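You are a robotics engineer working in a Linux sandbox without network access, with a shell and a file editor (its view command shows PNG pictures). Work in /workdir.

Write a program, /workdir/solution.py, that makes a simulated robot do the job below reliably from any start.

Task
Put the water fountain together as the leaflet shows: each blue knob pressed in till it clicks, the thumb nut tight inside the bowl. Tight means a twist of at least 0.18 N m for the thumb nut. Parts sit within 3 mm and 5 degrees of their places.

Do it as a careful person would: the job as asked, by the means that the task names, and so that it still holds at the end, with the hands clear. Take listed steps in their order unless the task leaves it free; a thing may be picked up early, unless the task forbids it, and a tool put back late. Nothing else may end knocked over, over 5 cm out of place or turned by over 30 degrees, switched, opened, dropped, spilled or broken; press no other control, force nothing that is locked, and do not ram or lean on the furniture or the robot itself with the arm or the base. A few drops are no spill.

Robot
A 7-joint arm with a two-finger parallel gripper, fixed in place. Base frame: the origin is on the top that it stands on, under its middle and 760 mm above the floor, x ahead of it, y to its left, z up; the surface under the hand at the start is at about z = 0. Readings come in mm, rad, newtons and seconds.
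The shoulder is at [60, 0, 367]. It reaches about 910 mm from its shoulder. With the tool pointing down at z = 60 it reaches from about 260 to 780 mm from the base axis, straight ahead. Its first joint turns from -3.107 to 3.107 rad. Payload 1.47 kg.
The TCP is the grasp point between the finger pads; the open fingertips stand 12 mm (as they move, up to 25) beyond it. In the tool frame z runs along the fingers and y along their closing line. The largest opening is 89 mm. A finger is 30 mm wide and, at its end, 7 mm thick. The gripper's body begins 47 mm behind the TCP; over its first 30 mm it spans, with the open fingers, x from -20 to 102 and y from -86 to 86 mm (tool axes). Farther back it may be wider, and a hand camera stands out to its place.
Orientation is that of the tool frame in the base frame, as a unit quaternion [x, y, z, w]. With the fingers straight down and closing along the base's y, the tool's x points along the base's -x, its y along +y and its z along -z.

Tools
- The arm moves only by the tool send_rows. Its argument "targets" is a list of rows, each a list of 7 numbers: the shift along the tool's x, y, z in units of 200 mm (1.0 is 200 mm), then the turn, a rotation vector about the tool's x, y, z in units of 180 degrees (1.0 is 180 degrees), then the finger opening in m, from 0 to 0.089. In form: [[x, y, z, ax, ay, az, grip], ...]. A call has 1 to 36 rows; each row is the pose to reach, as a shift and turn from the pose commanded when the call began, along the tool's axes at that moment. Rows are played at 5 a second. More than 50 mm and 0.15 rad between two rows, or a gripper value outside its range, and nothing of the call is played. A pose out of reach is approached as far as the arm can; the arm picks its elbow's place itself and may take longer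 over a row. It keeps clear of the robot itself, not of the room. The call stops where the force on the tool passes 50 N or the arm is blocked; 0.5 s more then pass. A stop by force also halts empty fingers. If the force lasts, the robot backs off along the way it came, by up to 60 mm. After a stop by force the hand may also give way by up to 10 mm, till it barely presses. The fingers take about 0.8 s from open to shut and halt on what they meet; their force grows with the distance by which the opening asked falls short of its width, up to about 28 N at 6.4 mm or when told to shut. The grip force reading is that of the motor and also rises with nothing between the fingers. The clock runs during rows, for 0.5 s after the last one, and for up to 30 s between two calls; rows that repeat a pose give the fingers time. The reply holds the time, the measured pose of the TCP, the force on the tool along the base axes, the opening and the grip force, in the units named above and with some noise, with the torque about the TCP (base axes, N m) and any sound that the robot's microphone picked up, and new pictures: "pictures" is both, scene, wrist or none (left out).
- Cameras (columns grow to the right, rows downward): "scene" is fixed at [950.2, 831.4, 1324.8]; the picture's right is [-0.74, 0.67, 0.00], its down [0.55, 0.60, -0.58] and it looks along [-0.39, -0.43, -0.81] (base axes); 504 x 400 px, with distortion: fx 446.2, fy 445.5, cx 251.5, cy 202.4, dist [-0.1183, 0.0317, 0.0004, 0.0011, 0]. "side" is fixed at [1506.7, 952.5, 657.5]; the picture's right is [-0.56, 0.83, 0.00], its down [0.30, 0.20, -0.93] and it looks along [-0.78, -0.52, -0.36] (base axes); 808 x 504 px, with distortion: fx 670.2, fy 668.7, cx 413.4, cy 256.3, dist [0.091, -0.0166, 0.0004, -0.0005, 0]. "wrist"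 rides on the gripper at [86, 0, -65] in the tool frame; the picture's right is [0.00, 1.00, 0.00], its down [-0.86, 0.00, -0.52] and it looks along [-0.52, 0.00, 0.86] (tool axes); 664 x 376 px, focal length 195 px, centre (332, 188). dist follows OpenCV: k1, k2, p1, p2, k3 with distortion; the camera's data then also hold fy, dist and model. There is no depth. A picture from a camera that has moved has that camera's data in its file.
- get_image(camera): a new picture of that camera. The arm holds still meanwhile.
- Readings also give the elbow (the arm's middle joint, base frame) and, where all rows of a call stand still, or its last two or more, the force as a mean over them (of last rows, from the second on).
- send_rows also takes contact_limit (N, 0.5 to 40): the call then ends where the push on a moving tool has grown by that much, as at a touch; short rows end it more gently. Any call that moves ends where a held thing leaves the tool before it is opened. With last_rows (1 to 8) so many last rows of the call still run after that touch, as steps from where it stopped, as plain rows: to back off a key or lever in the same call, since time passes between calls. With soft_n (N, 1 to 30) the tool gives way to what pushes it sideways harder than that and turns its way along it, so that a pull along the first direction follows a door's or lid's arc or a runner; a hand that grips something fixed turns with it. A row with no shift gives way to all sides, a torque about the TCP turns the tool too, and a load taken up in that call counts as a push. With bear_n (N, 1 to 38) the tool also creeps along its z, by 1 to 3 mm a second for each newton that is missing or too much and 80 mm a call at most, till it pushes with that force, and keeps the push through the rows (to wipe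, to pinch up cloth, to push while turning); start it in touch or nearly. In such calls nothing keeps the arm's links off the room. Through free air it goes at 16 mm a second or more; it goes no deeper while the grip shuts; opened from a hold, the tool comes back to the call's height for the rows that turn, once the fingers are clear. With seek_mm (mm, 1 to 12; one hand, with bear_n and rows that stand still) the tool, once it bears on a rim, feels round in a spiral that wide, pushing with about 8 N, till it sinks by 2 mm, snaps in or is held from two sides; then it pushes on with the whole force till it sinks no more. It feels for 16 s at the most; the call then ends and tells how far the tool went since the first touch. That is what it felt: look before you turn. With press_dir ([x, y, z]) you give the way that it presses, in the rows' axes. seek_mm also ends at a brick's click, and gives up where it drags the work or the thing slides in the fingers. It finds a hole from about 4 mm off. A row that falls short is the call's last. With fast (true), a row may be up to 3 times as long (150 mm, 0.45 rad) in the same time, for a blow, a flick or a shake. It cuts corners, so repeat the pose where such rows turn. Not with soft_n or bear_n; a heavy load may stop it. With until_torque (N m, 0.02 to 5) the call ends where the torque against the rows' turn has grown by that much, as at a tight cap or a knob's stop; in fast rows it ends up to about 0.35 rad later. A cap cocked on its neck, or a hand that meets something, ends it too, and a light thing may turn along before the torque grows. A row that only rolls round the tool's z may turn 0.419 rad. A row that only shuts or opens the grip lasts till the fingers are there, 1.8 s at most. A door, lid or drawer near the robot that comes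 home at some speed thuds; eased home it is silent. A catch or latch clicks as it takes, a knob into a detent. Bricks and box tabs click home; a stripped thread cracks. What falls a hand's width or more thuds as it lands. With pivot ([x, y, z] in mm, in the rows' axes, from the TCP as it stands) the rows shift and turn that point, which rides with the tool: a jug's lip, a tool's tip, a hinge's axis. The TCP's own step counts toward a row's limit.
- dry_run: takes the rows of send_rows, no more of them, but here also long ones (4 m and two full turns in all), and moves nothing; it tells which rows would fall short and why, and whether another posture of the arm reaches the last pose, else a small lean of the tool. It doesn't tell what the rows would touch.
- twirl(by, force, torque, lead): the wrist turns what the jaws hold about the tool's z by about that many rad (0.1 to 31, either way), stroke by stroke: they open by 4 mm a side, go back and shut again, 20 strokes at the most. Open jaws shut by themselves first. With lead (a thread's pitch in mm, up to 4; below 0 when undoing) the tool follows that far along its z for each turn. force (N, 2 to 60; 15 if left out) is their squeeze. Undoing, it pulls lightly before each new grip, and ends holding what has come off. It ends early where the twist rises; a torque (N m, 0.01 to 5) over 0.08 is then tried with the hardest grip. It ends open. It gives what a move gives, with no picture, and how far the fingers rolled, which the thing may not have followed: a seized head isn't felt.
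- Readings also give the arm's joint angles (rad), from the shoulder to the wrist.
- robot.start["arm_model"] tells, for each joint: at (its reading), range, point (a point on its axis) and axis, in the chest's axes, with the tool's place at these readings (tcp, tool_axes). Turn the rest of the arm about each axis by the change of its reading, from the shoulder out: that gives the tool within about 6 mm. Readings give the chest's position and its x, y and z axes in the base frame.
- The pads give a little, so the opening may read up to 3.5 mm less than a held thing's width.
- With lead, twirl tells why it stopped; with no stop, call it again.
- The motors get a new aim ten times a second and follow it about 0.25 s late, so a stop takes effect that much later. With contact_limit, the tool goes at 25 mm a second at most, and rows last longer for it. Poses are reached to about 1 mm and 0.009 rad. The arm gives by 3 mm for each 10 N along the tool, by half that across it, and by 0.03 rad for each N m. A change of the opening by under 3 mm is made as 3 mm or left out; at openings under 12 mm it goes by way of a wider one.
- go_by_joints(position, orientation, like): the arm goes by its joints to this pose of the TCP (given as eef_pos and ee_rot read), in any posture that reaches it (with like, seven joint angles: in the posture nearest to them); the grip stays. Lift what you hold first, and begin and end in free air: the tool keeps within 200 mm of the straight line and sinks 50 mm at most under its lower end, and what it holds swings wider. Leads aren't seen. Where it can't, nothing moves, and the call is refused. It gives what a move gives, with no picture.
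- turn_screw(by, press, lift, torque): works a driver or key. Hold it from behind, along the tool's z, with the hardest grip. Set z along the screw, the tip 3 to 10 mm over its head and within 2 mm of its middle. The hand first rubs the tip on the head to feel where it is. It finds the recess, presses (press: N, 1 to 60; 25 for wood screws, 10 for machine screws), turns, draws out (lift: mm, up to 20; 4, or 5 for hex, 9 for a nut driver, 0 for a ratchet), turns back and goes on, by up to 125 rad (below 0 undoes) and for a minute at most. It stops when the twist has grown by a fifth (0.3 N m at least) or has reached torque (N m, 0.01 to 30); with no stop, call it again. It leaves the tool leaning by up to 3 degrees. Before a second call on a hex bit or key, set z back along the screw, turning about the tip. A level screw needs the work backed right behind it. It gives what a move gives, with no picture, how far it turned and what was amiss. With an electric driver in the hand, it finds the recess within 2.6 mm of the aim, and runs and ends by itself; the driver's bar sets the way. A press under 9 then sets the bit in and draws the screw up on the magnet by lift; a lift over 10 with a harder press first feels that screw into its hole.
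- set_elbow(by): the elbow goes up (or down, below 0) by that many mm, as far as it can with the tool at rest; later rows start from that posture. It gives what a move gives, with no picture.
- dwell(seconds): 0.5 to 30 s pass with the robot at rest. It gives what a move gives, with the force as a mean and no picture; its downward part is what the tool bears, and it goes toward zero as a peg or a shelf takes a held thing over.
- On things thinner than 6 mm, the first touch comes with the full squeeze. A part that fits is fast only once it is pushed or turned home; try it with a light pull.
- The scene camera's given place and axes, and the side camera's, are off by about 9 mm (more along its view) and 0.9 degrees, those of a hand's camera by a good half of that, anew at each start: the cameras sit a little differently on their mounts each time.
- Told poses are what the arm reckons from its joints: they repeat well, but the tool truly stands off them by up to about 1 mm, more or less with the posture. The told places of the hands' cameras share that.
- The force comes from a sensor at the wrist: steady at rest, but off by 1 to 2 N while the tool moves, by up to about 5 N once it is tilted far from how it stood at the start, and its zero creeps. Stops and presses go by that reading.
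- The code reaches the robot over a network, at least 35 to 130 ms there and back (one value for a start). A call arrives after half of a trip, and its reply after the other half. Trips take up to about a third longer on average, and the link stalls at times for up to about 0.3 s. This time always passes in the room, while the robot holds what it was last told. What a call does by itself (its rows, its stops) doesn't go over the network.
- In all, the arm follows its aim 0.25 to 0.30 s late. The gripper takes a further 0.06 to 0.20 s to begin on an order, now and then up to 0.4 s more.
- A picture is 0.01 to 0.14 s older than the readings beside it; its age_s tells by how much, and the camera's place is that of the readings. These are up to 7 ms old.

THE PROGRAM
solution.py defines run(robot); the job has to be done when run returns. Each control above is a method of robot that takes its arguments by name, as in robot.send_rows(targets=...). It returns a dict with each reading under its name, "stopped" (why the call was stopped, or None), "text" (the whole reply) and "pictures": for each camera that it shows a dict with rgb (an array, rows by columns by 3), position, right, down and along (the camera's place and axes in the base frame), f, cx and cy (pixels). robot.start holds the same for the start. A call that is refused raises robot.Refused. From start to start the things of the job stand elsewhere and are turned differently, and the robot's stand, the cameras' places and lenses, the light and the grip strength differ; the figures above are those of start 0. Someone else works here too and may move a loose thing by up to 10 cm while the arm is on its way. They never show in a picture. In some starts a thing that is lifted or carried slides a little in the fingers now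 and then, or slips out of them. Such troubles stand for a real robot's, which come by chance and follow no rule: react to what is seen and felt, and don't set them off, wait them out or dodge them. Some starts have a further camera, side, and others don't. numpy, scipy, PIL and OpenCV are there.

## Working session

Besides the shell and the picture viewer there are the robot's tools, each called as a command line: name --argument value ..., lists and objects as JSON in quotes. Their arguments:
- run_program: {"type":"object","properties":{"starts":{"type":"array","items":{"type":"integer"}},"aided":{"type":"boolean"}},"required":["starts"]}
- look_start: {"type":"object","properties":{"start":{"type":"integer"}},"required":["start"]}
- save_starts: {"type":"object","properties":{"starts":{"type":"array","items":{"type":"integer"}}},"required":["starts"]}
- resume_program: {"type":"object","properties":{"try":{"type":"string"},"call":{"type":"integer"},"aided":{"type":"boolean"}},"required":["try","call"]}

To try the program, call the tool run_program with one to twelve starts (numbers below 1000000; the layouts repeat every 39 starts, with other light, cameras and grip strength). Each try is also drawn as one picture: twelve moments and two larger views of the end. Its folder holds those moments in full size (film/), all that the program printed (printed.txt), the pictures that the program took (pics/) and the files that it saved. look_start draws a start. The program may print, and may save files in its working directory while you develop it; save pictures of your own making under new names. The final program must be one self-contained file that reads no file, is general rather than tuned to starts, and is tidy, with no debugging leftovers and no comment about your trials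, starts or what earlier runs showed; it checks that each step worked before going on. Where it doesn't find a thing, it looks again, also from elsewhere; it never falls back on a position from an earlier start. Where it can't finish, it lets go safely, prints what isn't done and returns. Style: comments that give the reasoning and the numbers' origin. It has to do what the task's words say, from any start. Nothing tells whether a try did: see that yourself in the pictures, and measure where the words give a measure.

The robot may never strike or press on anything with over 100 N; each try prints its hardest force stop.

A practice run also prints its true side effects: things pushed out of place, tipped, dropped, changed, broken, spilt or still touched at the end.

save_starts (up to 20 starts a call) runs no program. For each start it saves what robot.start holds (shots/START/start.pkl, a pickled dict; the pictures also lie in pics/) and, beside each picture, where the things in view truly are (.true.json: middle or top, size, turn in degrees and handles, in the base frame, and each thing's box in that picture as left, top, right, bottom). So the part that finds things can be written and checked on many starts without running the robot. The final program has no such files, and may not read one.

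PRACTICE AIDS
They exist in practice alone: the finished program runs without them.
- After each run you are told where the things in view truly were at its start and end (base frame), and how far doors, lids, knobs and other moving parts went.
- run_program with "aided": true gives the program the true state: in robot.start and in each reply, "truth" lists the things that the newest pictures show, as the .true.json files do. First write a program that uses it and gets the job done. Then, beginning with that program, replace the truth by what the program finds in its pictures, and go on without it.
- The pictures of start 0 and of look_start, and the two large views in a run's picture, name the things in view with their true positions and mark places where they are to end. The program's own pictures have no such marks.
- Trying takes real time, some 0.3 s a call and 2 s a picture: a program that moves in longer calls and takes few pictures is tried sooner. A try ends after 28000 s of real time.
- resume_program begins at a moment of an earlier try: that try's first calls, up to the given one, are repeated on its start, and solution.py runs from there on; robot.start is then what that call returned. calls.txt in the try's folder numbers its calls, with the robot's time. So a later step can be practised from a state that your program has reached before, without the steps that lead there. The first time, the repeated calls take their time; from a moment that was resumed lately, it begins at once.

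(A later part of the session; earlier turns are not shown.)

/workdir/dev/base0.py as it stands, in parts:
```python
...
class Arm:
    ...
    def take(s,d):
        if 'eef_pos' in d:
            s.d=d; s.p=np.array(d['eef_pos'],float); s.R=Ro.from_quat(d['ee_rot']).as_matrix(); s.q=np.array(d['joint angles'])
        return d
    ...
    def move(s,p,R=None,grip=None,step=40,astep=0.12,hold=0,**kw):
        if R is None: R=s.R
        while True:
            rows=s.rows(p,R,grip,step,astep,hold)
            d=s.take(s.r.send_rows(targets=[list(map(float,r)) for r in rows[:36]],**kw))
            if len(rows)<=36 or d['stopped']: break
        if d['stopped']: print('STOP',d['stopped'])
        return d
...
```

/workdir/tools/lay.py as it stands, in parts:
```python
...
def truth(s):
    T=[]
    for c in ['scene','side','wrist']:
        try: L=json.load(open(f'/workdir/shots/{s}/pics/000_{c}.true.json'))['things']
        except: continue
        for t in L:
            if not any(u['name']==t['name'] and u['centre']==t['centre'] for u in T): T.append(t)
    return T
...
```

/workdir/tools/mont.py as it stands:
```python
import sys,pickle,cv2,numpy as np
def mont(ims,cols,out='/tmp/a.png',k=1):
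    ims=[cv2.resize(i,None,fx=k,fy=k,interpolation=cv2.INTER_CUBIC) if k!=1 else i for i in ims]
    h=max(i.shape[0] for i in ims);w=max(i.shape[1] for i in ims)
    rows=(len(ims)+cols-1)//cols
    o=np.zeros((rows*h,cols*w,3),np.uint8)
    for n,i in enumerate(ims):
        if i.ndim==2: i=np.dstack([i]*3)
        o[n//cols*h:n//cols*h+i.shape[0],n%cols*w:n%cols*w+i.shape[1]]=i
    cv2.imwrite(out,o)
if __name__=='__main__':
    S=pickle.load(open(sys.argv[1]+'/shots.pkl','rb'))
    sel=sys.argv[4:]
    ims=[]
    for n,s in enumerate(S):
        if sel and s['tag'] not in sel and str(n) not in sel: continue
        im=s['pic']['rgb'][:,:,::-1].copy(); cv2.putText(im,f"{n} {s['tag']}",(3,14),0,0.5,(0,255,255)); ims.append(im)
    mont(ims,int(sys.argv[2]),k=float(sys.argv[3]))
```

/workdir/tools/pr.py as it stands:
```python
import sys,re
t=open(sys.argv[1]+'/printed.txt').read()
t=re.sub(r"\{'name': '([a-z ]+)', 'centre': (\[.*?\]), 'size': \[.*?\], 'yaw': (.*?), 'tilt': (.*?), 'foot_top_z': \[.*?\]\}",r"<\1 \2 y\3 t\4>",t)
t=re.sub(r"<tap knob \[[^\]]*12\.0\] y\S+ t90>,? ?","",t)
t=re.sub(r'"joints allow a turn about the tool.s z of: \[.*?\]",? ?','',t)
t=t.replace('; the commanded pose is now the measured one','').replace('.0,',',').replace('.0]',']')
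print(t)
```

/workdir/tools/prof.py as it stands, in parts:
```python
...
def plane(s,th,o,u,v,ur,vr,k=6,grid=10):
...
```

```bash
cd /workdir; python3 tools/pr.py runs/007_start2 | cut -c1-330 | head -24;  python3 -c "
import sys; sys.path.insert(0,'tools')
from mont import *
S=pickle.load(open('runs/007_start2/shots.pkl','rb'))
ims=[]
for s in S[4:]:
    if s['cam']=='wrist':
        im=s['pic']['rgb'][60:330,170:494,::-1].copy(); cv2.putText(im,s['tag'],(3,14),0,0.5,(0,255,255)); ims.append(im)
mont(ims[:30],5)
"
```

```text
twirl: t=440.1 p=[380.3 149.7 201.8] F=[0.1, 0, 0.1] M=[0, 0, 0] w=44.5 ff=0.0 ['mean force: [0.08, 0.18, 0.09]', 'fingers rolled: 0.175', 'strokes: 2', 'stopped: the twist at the wrist rose to the torque asked for']
dict_keys(['stopped', 'text', 't', 'eef_pos', 'ee_rot', 'contact_force', 'mean force', 'moment', 'width', 'finger_force', 'joint angles', 'elbow', 'chest position', 'chest axes', 'fingers rolled', 'strokes', 'truth', 'pictures'])
[<thumb nut [381, 150, 174] y51.0 t0>] [<fountain foot [381, 150, 80] y94.0 t0>] [<glass bowl [380, 149, 182] y133.0 t0>] [<tap cross [381, 150, 118] y-176.0 t0>]
grip: t=444.1 p=[380.3 149.7 201.8] F=[0, 0.1, 0.7] M=[0.07, 0.12, 0.09] w=29.5 ff=27.8 ['mean force: [0.08, 0.05, 0.41]']
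turn: t=445.2 p=[380.3 149.7 201.8] F=[0.2, 0.5, 0] M=[-0.06, -0.02, -0.28] w=29.5 ff=27.7 ['stopped in row 2: the torque grew by the amount asked']
[ 0.   -0.    0.01]
hold: t=446.8 p=[380.3 149.7 201.8] F=[-0.2, 0.2, 0.5] M=[-0.05, 0.04, -0.1] w=29.5 ff=27.8 ['mean force: [0, 0.22, 0.27]']
[<thumb nut [381, 150, 174] y51.0 t0>] [<fountain foot [381, 150, 80] y94.0 t0>] [<glass bowl [380, 149, 182] y133.0 t0>] [<tap cross [381, 150, 118] y-176.0 t0>]
turn: t=449.4 p=[380.3 149.7 201.8] F=[0, 0.7, 0.1] M=[0.06, 0.03, -0.13] w=29.5 ff=27.6 ['stopped in row 3: the torque grew by the amount asked']
[-0.   -0.    0.02]
hold: t=451.0 p=[380.3 149.7 201.8] F=[-0.1, 0.1, 0.6] M=[0.07, 0.12, -0.14] w=29.5 ff=27.5 ['mean force: [0.09, 0.28, 0.28]']
[<thumb nut [381, 150, 174] y50.0 t0>] [<fountain foot [381, 150, 80] y94.0 t0>] [<glass bowl [380, 149, 182] y133.0 t0>] [<tap cross [381, 150, 118] y-176.0 t0>]
turn: t=459.2 p=[380.2 149.8 201.7] F=[0.6, 0.6, 0.1] M=[0.09, 0, -0.15] w=29.2 ff=27.5 ['stopped in row 19: the torque grew by the amount asked']
[ 0.   -0.    0.33]
hold: t=460.9 p=[380.2 149.8 201.7] F=[0, -0.2, 0.1] M=[0.2, 0.09, 0.01] w=29.2 ff=28.2 ['mean force: [-0.02, 0.15, 0.38]']
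[<thumb nut [381, 150, 174] y44.0 t0>] [<fountain foot [381, 150, 80] y94.0 t0>] [<glass bowl [380, 149, 182] y133.0 t0>] [<tap cross [381, 150, 118] y-176.0 t0>]
sshut: t=477.0 p=[385.1 475.1  37.3] F=[-0.1, 0, 0.1] M=[0, -0.01, 0] w=16.0 ff=27.7 ['mean force: [-0.13, -0.02, 0.12]', ]
up: t=481.6 p=[384.2 474.9 307.4] F=[0.2, -0.1, -0.8] M=[0.02, 0.02, 0.01] w=16.0 ff=27.9 ['mean force: [0.12, -0.07, -1.01]', ]
[<ice sieve [381, 151, 250] y90.0 t0>]
STOP stopped in row 2: the force on the tool changed by as much as was asked; the commanded pose now lies on the row's line, as far along as the tool got
slow: t=487.0 p=[382.  150.2 253.6] F=[0, 0.1, -1] M=[-0.01, -0.01, 0.01] w=16.0 ff=27.8 ["stopped in row 2: the force on the tool changed by as much as was asked; the commanded pose now lies on the row's line, as far along as the tool got"]
[<ice sieve [382, 150, 233] y89.0 t4>]
[<ice sieve [380, 149, 220] y89.0 t0>]
lshut: t=503.7 p=[422.9 323.3  68.7] F=[0.2, 0.1, 0.2] M=[0.01, -0.03, -0.01] w=23.5 ff=27.6 ['mean force: [0.11, 0.08, 0.14]', ]
```

View /tmp/a.png

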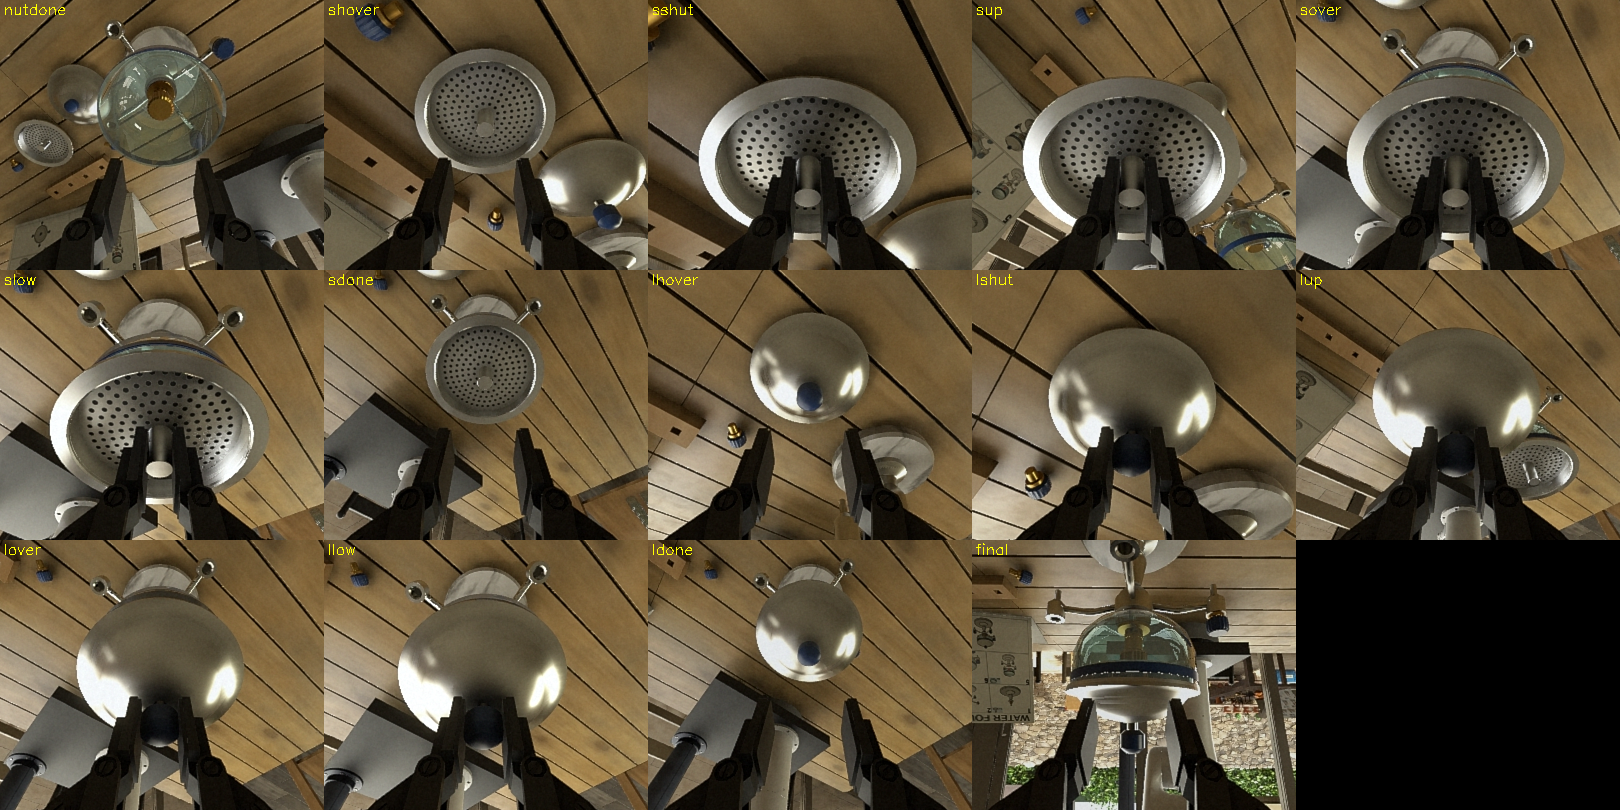

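```bash
cd /workdir; cat > solution.py <<'E'
import sys,os; sys.path.insert(0,'/workdir/dev')
from base0 import *
def run(robot):
    a=Arm(robot); a.grip=.045
    def st(d): print([(t['name'],t['centre'][2],t['yaw']) for t in d['truth'] if t['name'] in('thumb nut','fountain foot','glass bowl','tap cross')])
    for tq in (.1,.15,.2,.25,.3,.35,.4,.5,.6,.8,1.0):
        r=a.take(robot.twirl(by=1.5,force=30,torque=tq,lead=1.25)); print(tq,r['fingers rolled'],r['strokes'],r['stopped'],[l for l in r['text'].split('\n') if 'heard' in l]); d=a.snap('tw'); st(d)
E
```

```text
(no output)
```

resume_program --try "runs/006_start2" --call 136 --aided true

```text
start 2: the program ran to its end; ended at 582 s after 22 calls; force stops 0; side effects: none; picture: runs/008_start2/film.png
truly, at the start (base frame, mm): fountain foot middle [381.0, 150.0, 80.0], turned 94.0 degrees; tap cross middle [424.0, -53.0, 19.0], turned 151.0 degrees; cork washer middle [382.0, -336.0, 4.0], turned -137.0 degrees; glass bowl middle [245.0, -180.0, 38.0], turned 90.0 degrees; ice sieve middle [385.0, 475.0, 16.0], turned 90.0 degrees; domed lid middle [423.0, 323.0, 33.0], turned 94.0 degrees; tap knob middle [296.0, 346.0, 12.0], turned 47.0 degrees; tap knob middle [297.0, 298.0, 12.0], turned -175.0 degrees; tap knob middle [382.0, 591.0, 12.0], turned -15.0 degrees; tap knob middle [329.0, 579.0, 12.0], turned 14.0 degrees; thumb nut middle [232.0, -362.0, 16.0], turned 125.0 degrees
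truly, at the end (base frame, mm): fountain foot middle [379.0, 150.0, 80.0], turned 68.0 degrees; tap cross middle [380.0, 150.0, 118.0], turned 158.0 degrees; cork washer middle [379.0, 150.0, 141.0], turned -76.0 degrees; glass bowl middle [379.0, 149.0, 182.0], turned 107.0 degrees; ice sieve middle [385.0, 475.0, 16.0], turned 90.0 degrees; domed lid middle [423.0, 323.0, 33.0], turned 94.0 degrees; tap knob middle [296.0, 346.0, 12.0], turned 47.0 degrees; tap knob middle [294.0, 185.0, 142.0], turned -114.0 degrees; tap knob middle [382.0, 591.0, 12.0], turned -15.0 degrees; tap knob middle [345.0, 65.0, 142.0], turned -133.0 degrees; thumb nut middle [379.0, 150.0, 174.0], turned 9.0 degrees; knob holder middle [260.0, 490.0, 10.0], turned 180.0 degrees
0.1 0.017 2 the twist at the wrist rose to the torque asked for []
[('fountain foot', 80.0, 94.0), ('tap cross', 118.0, -176.0), ('glass bowl', 182.0, 133.0), ('thumb nut', 174.0, 61.0)]
0.15 0.017 2 the twist at the wrist rose to the torque asked for []
[('fountain foot', 80.0, 94.0), ('tap cross', 118.0, -176.0), ('glass bowl', 182.0, 133.0), ('thumb nut', 174.0, 52.0)]
0.2 0.017 2 the twist at the wrist rose to the torque asked for []
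[('fountain foot', 80.0, 94.0), ('tap cross', 118.0, -176.0), ('glass bowl', 182.0, 133.0), ('thumb nut', 174.0, 44.0)]
0.25 0.0 2 the twist at the wrist rose to the torque asked for []
[('fountain foot', 80.0, 94.0), ('tap cross', 118.0, -176.0), ('glass bowl', 182.0, 133.0), ('thumb nut', 174.0, 44.0)]
0.3 0.0 2 the twist at the wrist rose to the torque asked for []
[('fountain foot', 80.0, 94.0), ('tap cross', 118.0, -176.0), ('glass bowl', 182.0, 133.0), ('thumb nut', 174.0, 44.0)]
0.35 0.367 2 the twist at the wrist rose to the torque asked for []
[('fountain foot', 80.0, 94.0), ('tap cross', 118.0, -176.0), ('glass bowl', 182.0, 133.0), ('thumb nut', 174.0, 41.0)]
0.4 0.0 2 the twist at the wrist rose to the torque asked for []
[('fountain foot', 80.0, 94.0), ('tap cross', 118.0, -176.0), ('glass bowl', 182.0, 133.0), ('thumb nut', 174.0, 41.0)]
0.5 0.0 2 the twist at the wrist rose to the torque asked for []
[('fountain foot', 80.0, 94.0), ('tap cross', 118.0, -176.0), ('glass bowl', 182.0, 133.0), ('thumb nut', 174.0, 41.0)]
0.6 0.349 2 the twist at the wrist rose to the torque asked for []
[('fountain foot', 80.0, 94.0), ('tap cross', 118.0, -176.0), ('glass bowl', 182.0, 133.0), ('thumb nut', 174.0, 41.0)]
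0.8 1.501 2 None []
[('fountain foot', 80.0, 90.0), ('tap cross', 118.0, 180.0), ('glass bowl', 182.0, 129.0), ('thumb nut', 174.0, 37.0)]
1.0 1.501 2 None []
[('fountain foot', 80.0, 68.0), ('tap cross', 118.0, 158.0), ('glass bowl', 182.0, 107.0), ('thumb nut', 174.0, 9.0)]
```

```bash
cd /workdir; cat > solution.py <<'E'
import sys,os; sys.path.insert(0,'/workdir/dev')
from base0 import *
def run(robot):
    a=Arm(robot); a.grip=.045
    def st(d): return [(t['yaw']) for t in d['truth'] if t['name'] in('thumb nut','fountain foot')]
    a.move(a.p,grip=0); a.move(a.p,hold=3)
    for k in range(22):
        M=[]
        a.take(robot.send_rows(targets=[[0,0,0,0,0,.0125*j/np.pi,0] for j in range(1,5)]))
        M.append(a.d['moment'][2])
        for j in range(3):
            d=a.take(robot.send_rows(targets=[[0,0,0,0,0,.005/np.pi,0]],**({'pictures':'wrist'} if j==2 else {}))); M.append(d['moment'][2])
        print(k,np.degrees(np.arctan2(a.R[1,0],a.R[0,0])).round(1),M,d['width'],d['contact_force'],st(d))
E
```

```text
(no output)
```

resume_program --try "runs/006_start2" --call 136 --aided true

```text
start 2: the program ran to its end; ended at 522 s after 90 calls; force stops 0; side effects: fountain nut is still touched; picture: runs/009_start2/film.png
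truly, at the start (base frame, mm): fountain foot middle [381.0, 150.0, 80.0], turned 94.0 degrees; tap cross middle [424.0, -53.0, 19.0], turned 151.0 degrees; cork washer middle [382.0, -336.0, 4.0], turned -137.0 degrees; glass bowl middle [245.0, -180.0, 38.0], turned 90.0 degrees; ice sieve middle [385.0, 475.0, 16.0], turned 90.0 degrees; domed lid middle [423.0, 323.0, 33.0], turned 94.0 degrees; tap knob middle [296.0, 346.0, 12.0], turned 47.0 degrees; tap knob middle [297.0, 298.0, 12.0], turned -175.0 degrees; tap knob middle [382.0, 591.0, 12.0], turned -15.0 degrees; tap knob middle [329.0, 579.0, 12.0], turned 14.0 degrees; thumb nut middle [232.0, -362.0, 16.0], turned 125.0 degrees
truly, at the end (base frame, mm): fountain foot middle [381.0, 150.0, 80.0], turned 93.0 degrees; tap cross middle [381.0, 150.0, 118.0], turned -177.0 degrees; cork washer middle [380.0, 149.0, 141.0], turned -51.0 degrees; glass bowl middle [380.0, 149.0, 182.0], turned 132.0 degrees; ice sieve middle [385.0, 475.0, 16.0], turned 90.0 degrees; domed lid middle [423.0, 323.0, 33.0], turned 94.0 degrees; tap knob middle [296.0, 346.0, 12.0], turned 47.0 degrees; tap knob middle [289.0, 145.0, 142.0], turned -89.0 degrees; tap knob middle [382.0, 591.0, 12.0], turned -15.0 degrees; tap knob middle [386.0, 58.0, 142.0], turned -108.0 degrees; thumb nut middle [381.0, 150.0, 174.0], turned 40.0 degrees; knob holder middle [260.0, 490.0, 10.0], turned 180.0 degrees
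0 -1.6 [0.14, 0.14, 0.09, 0.08] 30.0 [0.5, 0.1, 0.3] [94.0, 60.0]
1 -5.3 [0.19, 0.09, 0.18, 0.16] 30.0 [0.0, -0.1, 0.2] [94.0, 56.0]
2 -8.9 [0.25, 0.15, 0.22, 0.19] 30.0 [-0.1, -0.3, 0.1] [94.0, 53.0]
3 -12.7 [0.33, 0.26, 0.27, 0.35] 30.0 [0.3, -0.3, 0.2] [94.0, 50.0]
4 -16.2 [0.33, 0.37, 0.33, 0.37] 29.5 [-0.1, -0.5, 0.5] [94.0, 48.0]
5 -20.3 [0.33, 0.32, 0.22, 0.26] 29.5 [-0.1, -0.7, -0.2] [94.0, 48.0]
6 -23.8 [0.21, 0.24, 0.2, 0.26] 29.2 [-0.1, -0.3, 0.1] [94.0, 48.0]
7 -27.3 [0.39, 0.41, 0.34, 0.41] 28.8 [0.1, -0.6, 0.4] [94.0, 48.0]
8 -30.6 [0.47, 0.49, 0.49, 0.51] 28.8 [-0.2, -1.0, 0.6] [94.0, 45.0]
9 -34.4 [0.52, 0.42, 0.56, 0.59] 29.2 [0.3, -0.5, 0.6] [94.0, 43.0]
10 -38.2 [0.63, 0.67, 0.55, 0.67] 29.2 [0.0, -0.7, 0.4] [93.0, 41.0]
11 -42.0 [0.54, 0.52, 0.52, 0.5] 29.5 [-1.5, 2.0, 0.7] [93.0, 41.0]
12 -45.8 [0.5, 0.48, 0.5, 0.49] 30.0 [0.3, -0.4, 0.2] [93.0, 41.0]
13 -49.7 [0.42, 0.37, 0.45, 0.44] 30.0 [-0.1, -0.7, 0.5] [93.0, 41.0]
14 -53.4 [0.39, 0.39, 0.34, 0.3] 29.5 [-0.9, 2.6, 0.0] [93.0, 41.0]
15 -57.4 [0.34, 0.32, 0.27, 0.32] 29.5 [0.1, -0.1, 0.5] [93.0, 41.0]
16 -61.3 [0.2, 0.22, 0.16, 0.26] 29.2 [0.0, 0.1, 0.4] [93.0, 41.0]
17 -64.6 [0.34, 0.37, 0.32, 0.43] 28.8 [-0.2, -0.5, 0.6] [93.0, 41.0]
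18 -68.2 [0.6, 0.59, 0.57, 0.59] 29.2 [0.3, -0.1, 0.5] [93.0, 40.0]
19 -71.7 [0.49, 0.53, 0.53, 0.48] 29.5 [-0.6, -0.5, 0.8] [93.0, 40.0]
20 -75.6 [0.47, 0.4, 0.46, 0.42] 29.5 [0.5, 0.3, 0.6] [93.0, 40.0]
21 -79.5 [0.43, 0.31, 0.4, 0.39] 30.0 [0.0, 0.2, 1.3] [93.0, 40.0]
```

```bash
cd /workdir
cat > /tmp/m.py <<'E'
import sys; sys.path[:0]=['/workdir/dev','/workdir/tools']
from prof import *
A=pickle.load(open('runs/004_start13/shots.pkl','rb'));D={s['tag']:s for s in A}
th=np.array([1.05,0.905,-0.217,-0.582,2.29,-0.107,0,0,0])
a=np.radians(69); u=np.array([np.cos(a),np.sin(a),0]); n=np.array([u[1],-u[0],0])
ims=[plane(D['leaf'],th,[0,0,100],[1,0,0],[0,1,0],(-200,200),(-100,320),1.5,20),plane(D['cal0'],th,[0,0,100],[1,0,0],[0,1,0],(-200,200),(-220,300),1.2,20),
 plane(D['leaf'],th,[55,541,0],u,n,(-240,240),(-100,300),1.4,20),
 plane(D['footside2'],th,[125,0,0],[0,1,0],[0,0,1],(-220,300),(-20,400),1.2,20),
 plane(D['leaf'],th,np.array([55,541,0])+n*96.5,u,-n*np.sin(.436)+np.array([0,0,np.cos(.436)]),(-240,240),(-40,330),1.4,20),
 plane(D['leaf'],th,[267,422,20],[np.cos(np.radians(95)),np.sin(np.radians(95)),0],[-np.sin(np.radians(95)),np.cos(np.radians(95)),0],(-120,120),(-50,50),2.8,10)]
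mont(ims,3)
E
python3 /tmp/m.py
```

```text
(no output)
```

View /tmp/a.png

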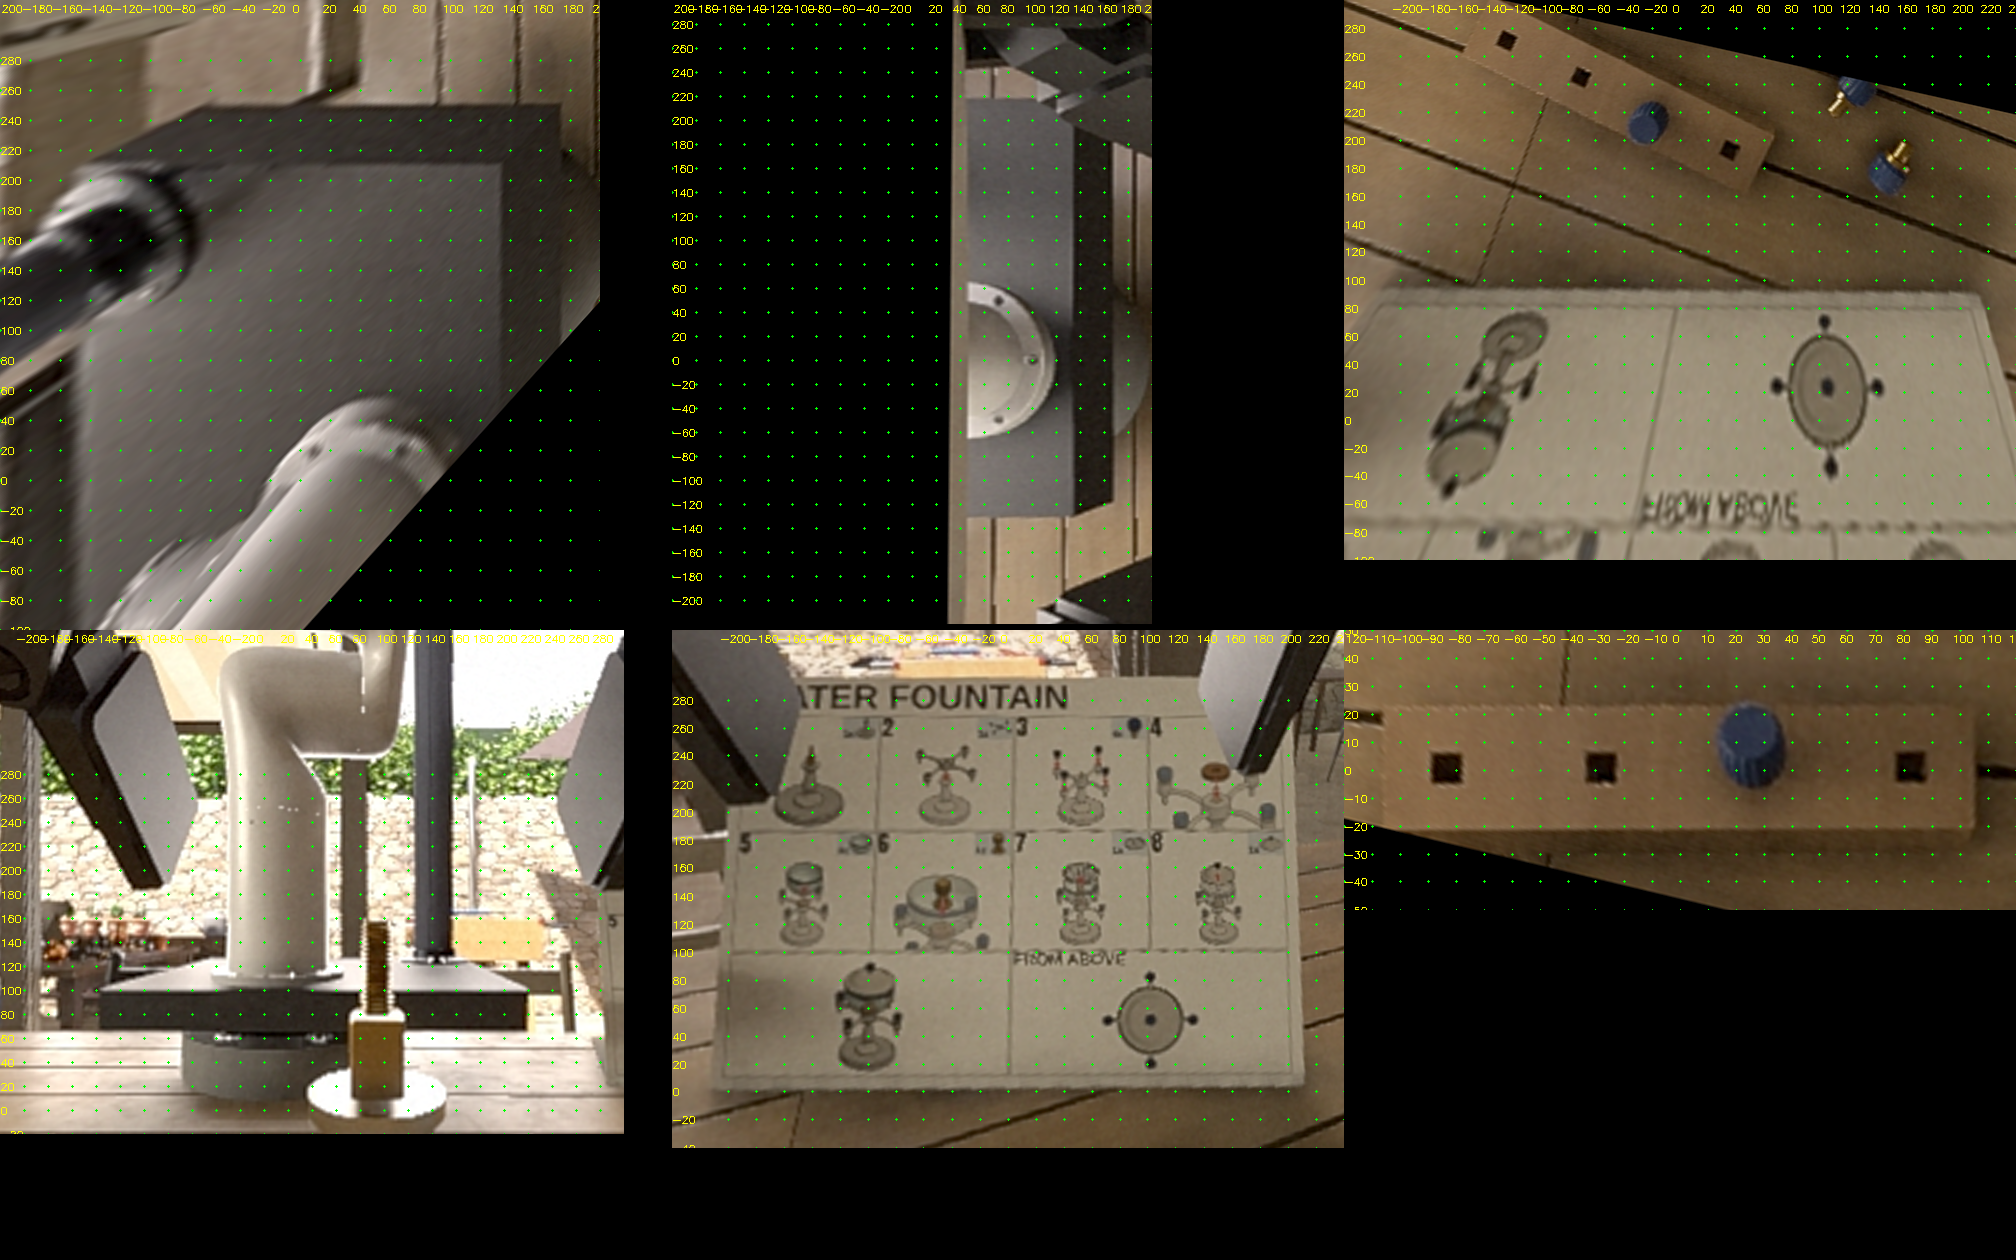

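```bash
cd /workdir; ls; ls dev tools runs; wc -l dev/*.py tools/*.py solution.py
```

```text
dev
pics
runs
shots
solution.py
start0
tools
dev:
__pycache__
base0.py
cal0.py
kin0.py

runs:
003_start0
004_start13
005_start2
006_start2
007_start2
008_start2
009_start2

tools:
lay.py
mont.py
pr.py
prof.py
   80 dev/base0.py
   80 dev/cal0.py
   41 dev/kin0.py
   41 tools/lay.py
   18 tools/mont.py
    7 tools/pr.py
   23 tools/prof.py
   13 solution.py
  303 total
```

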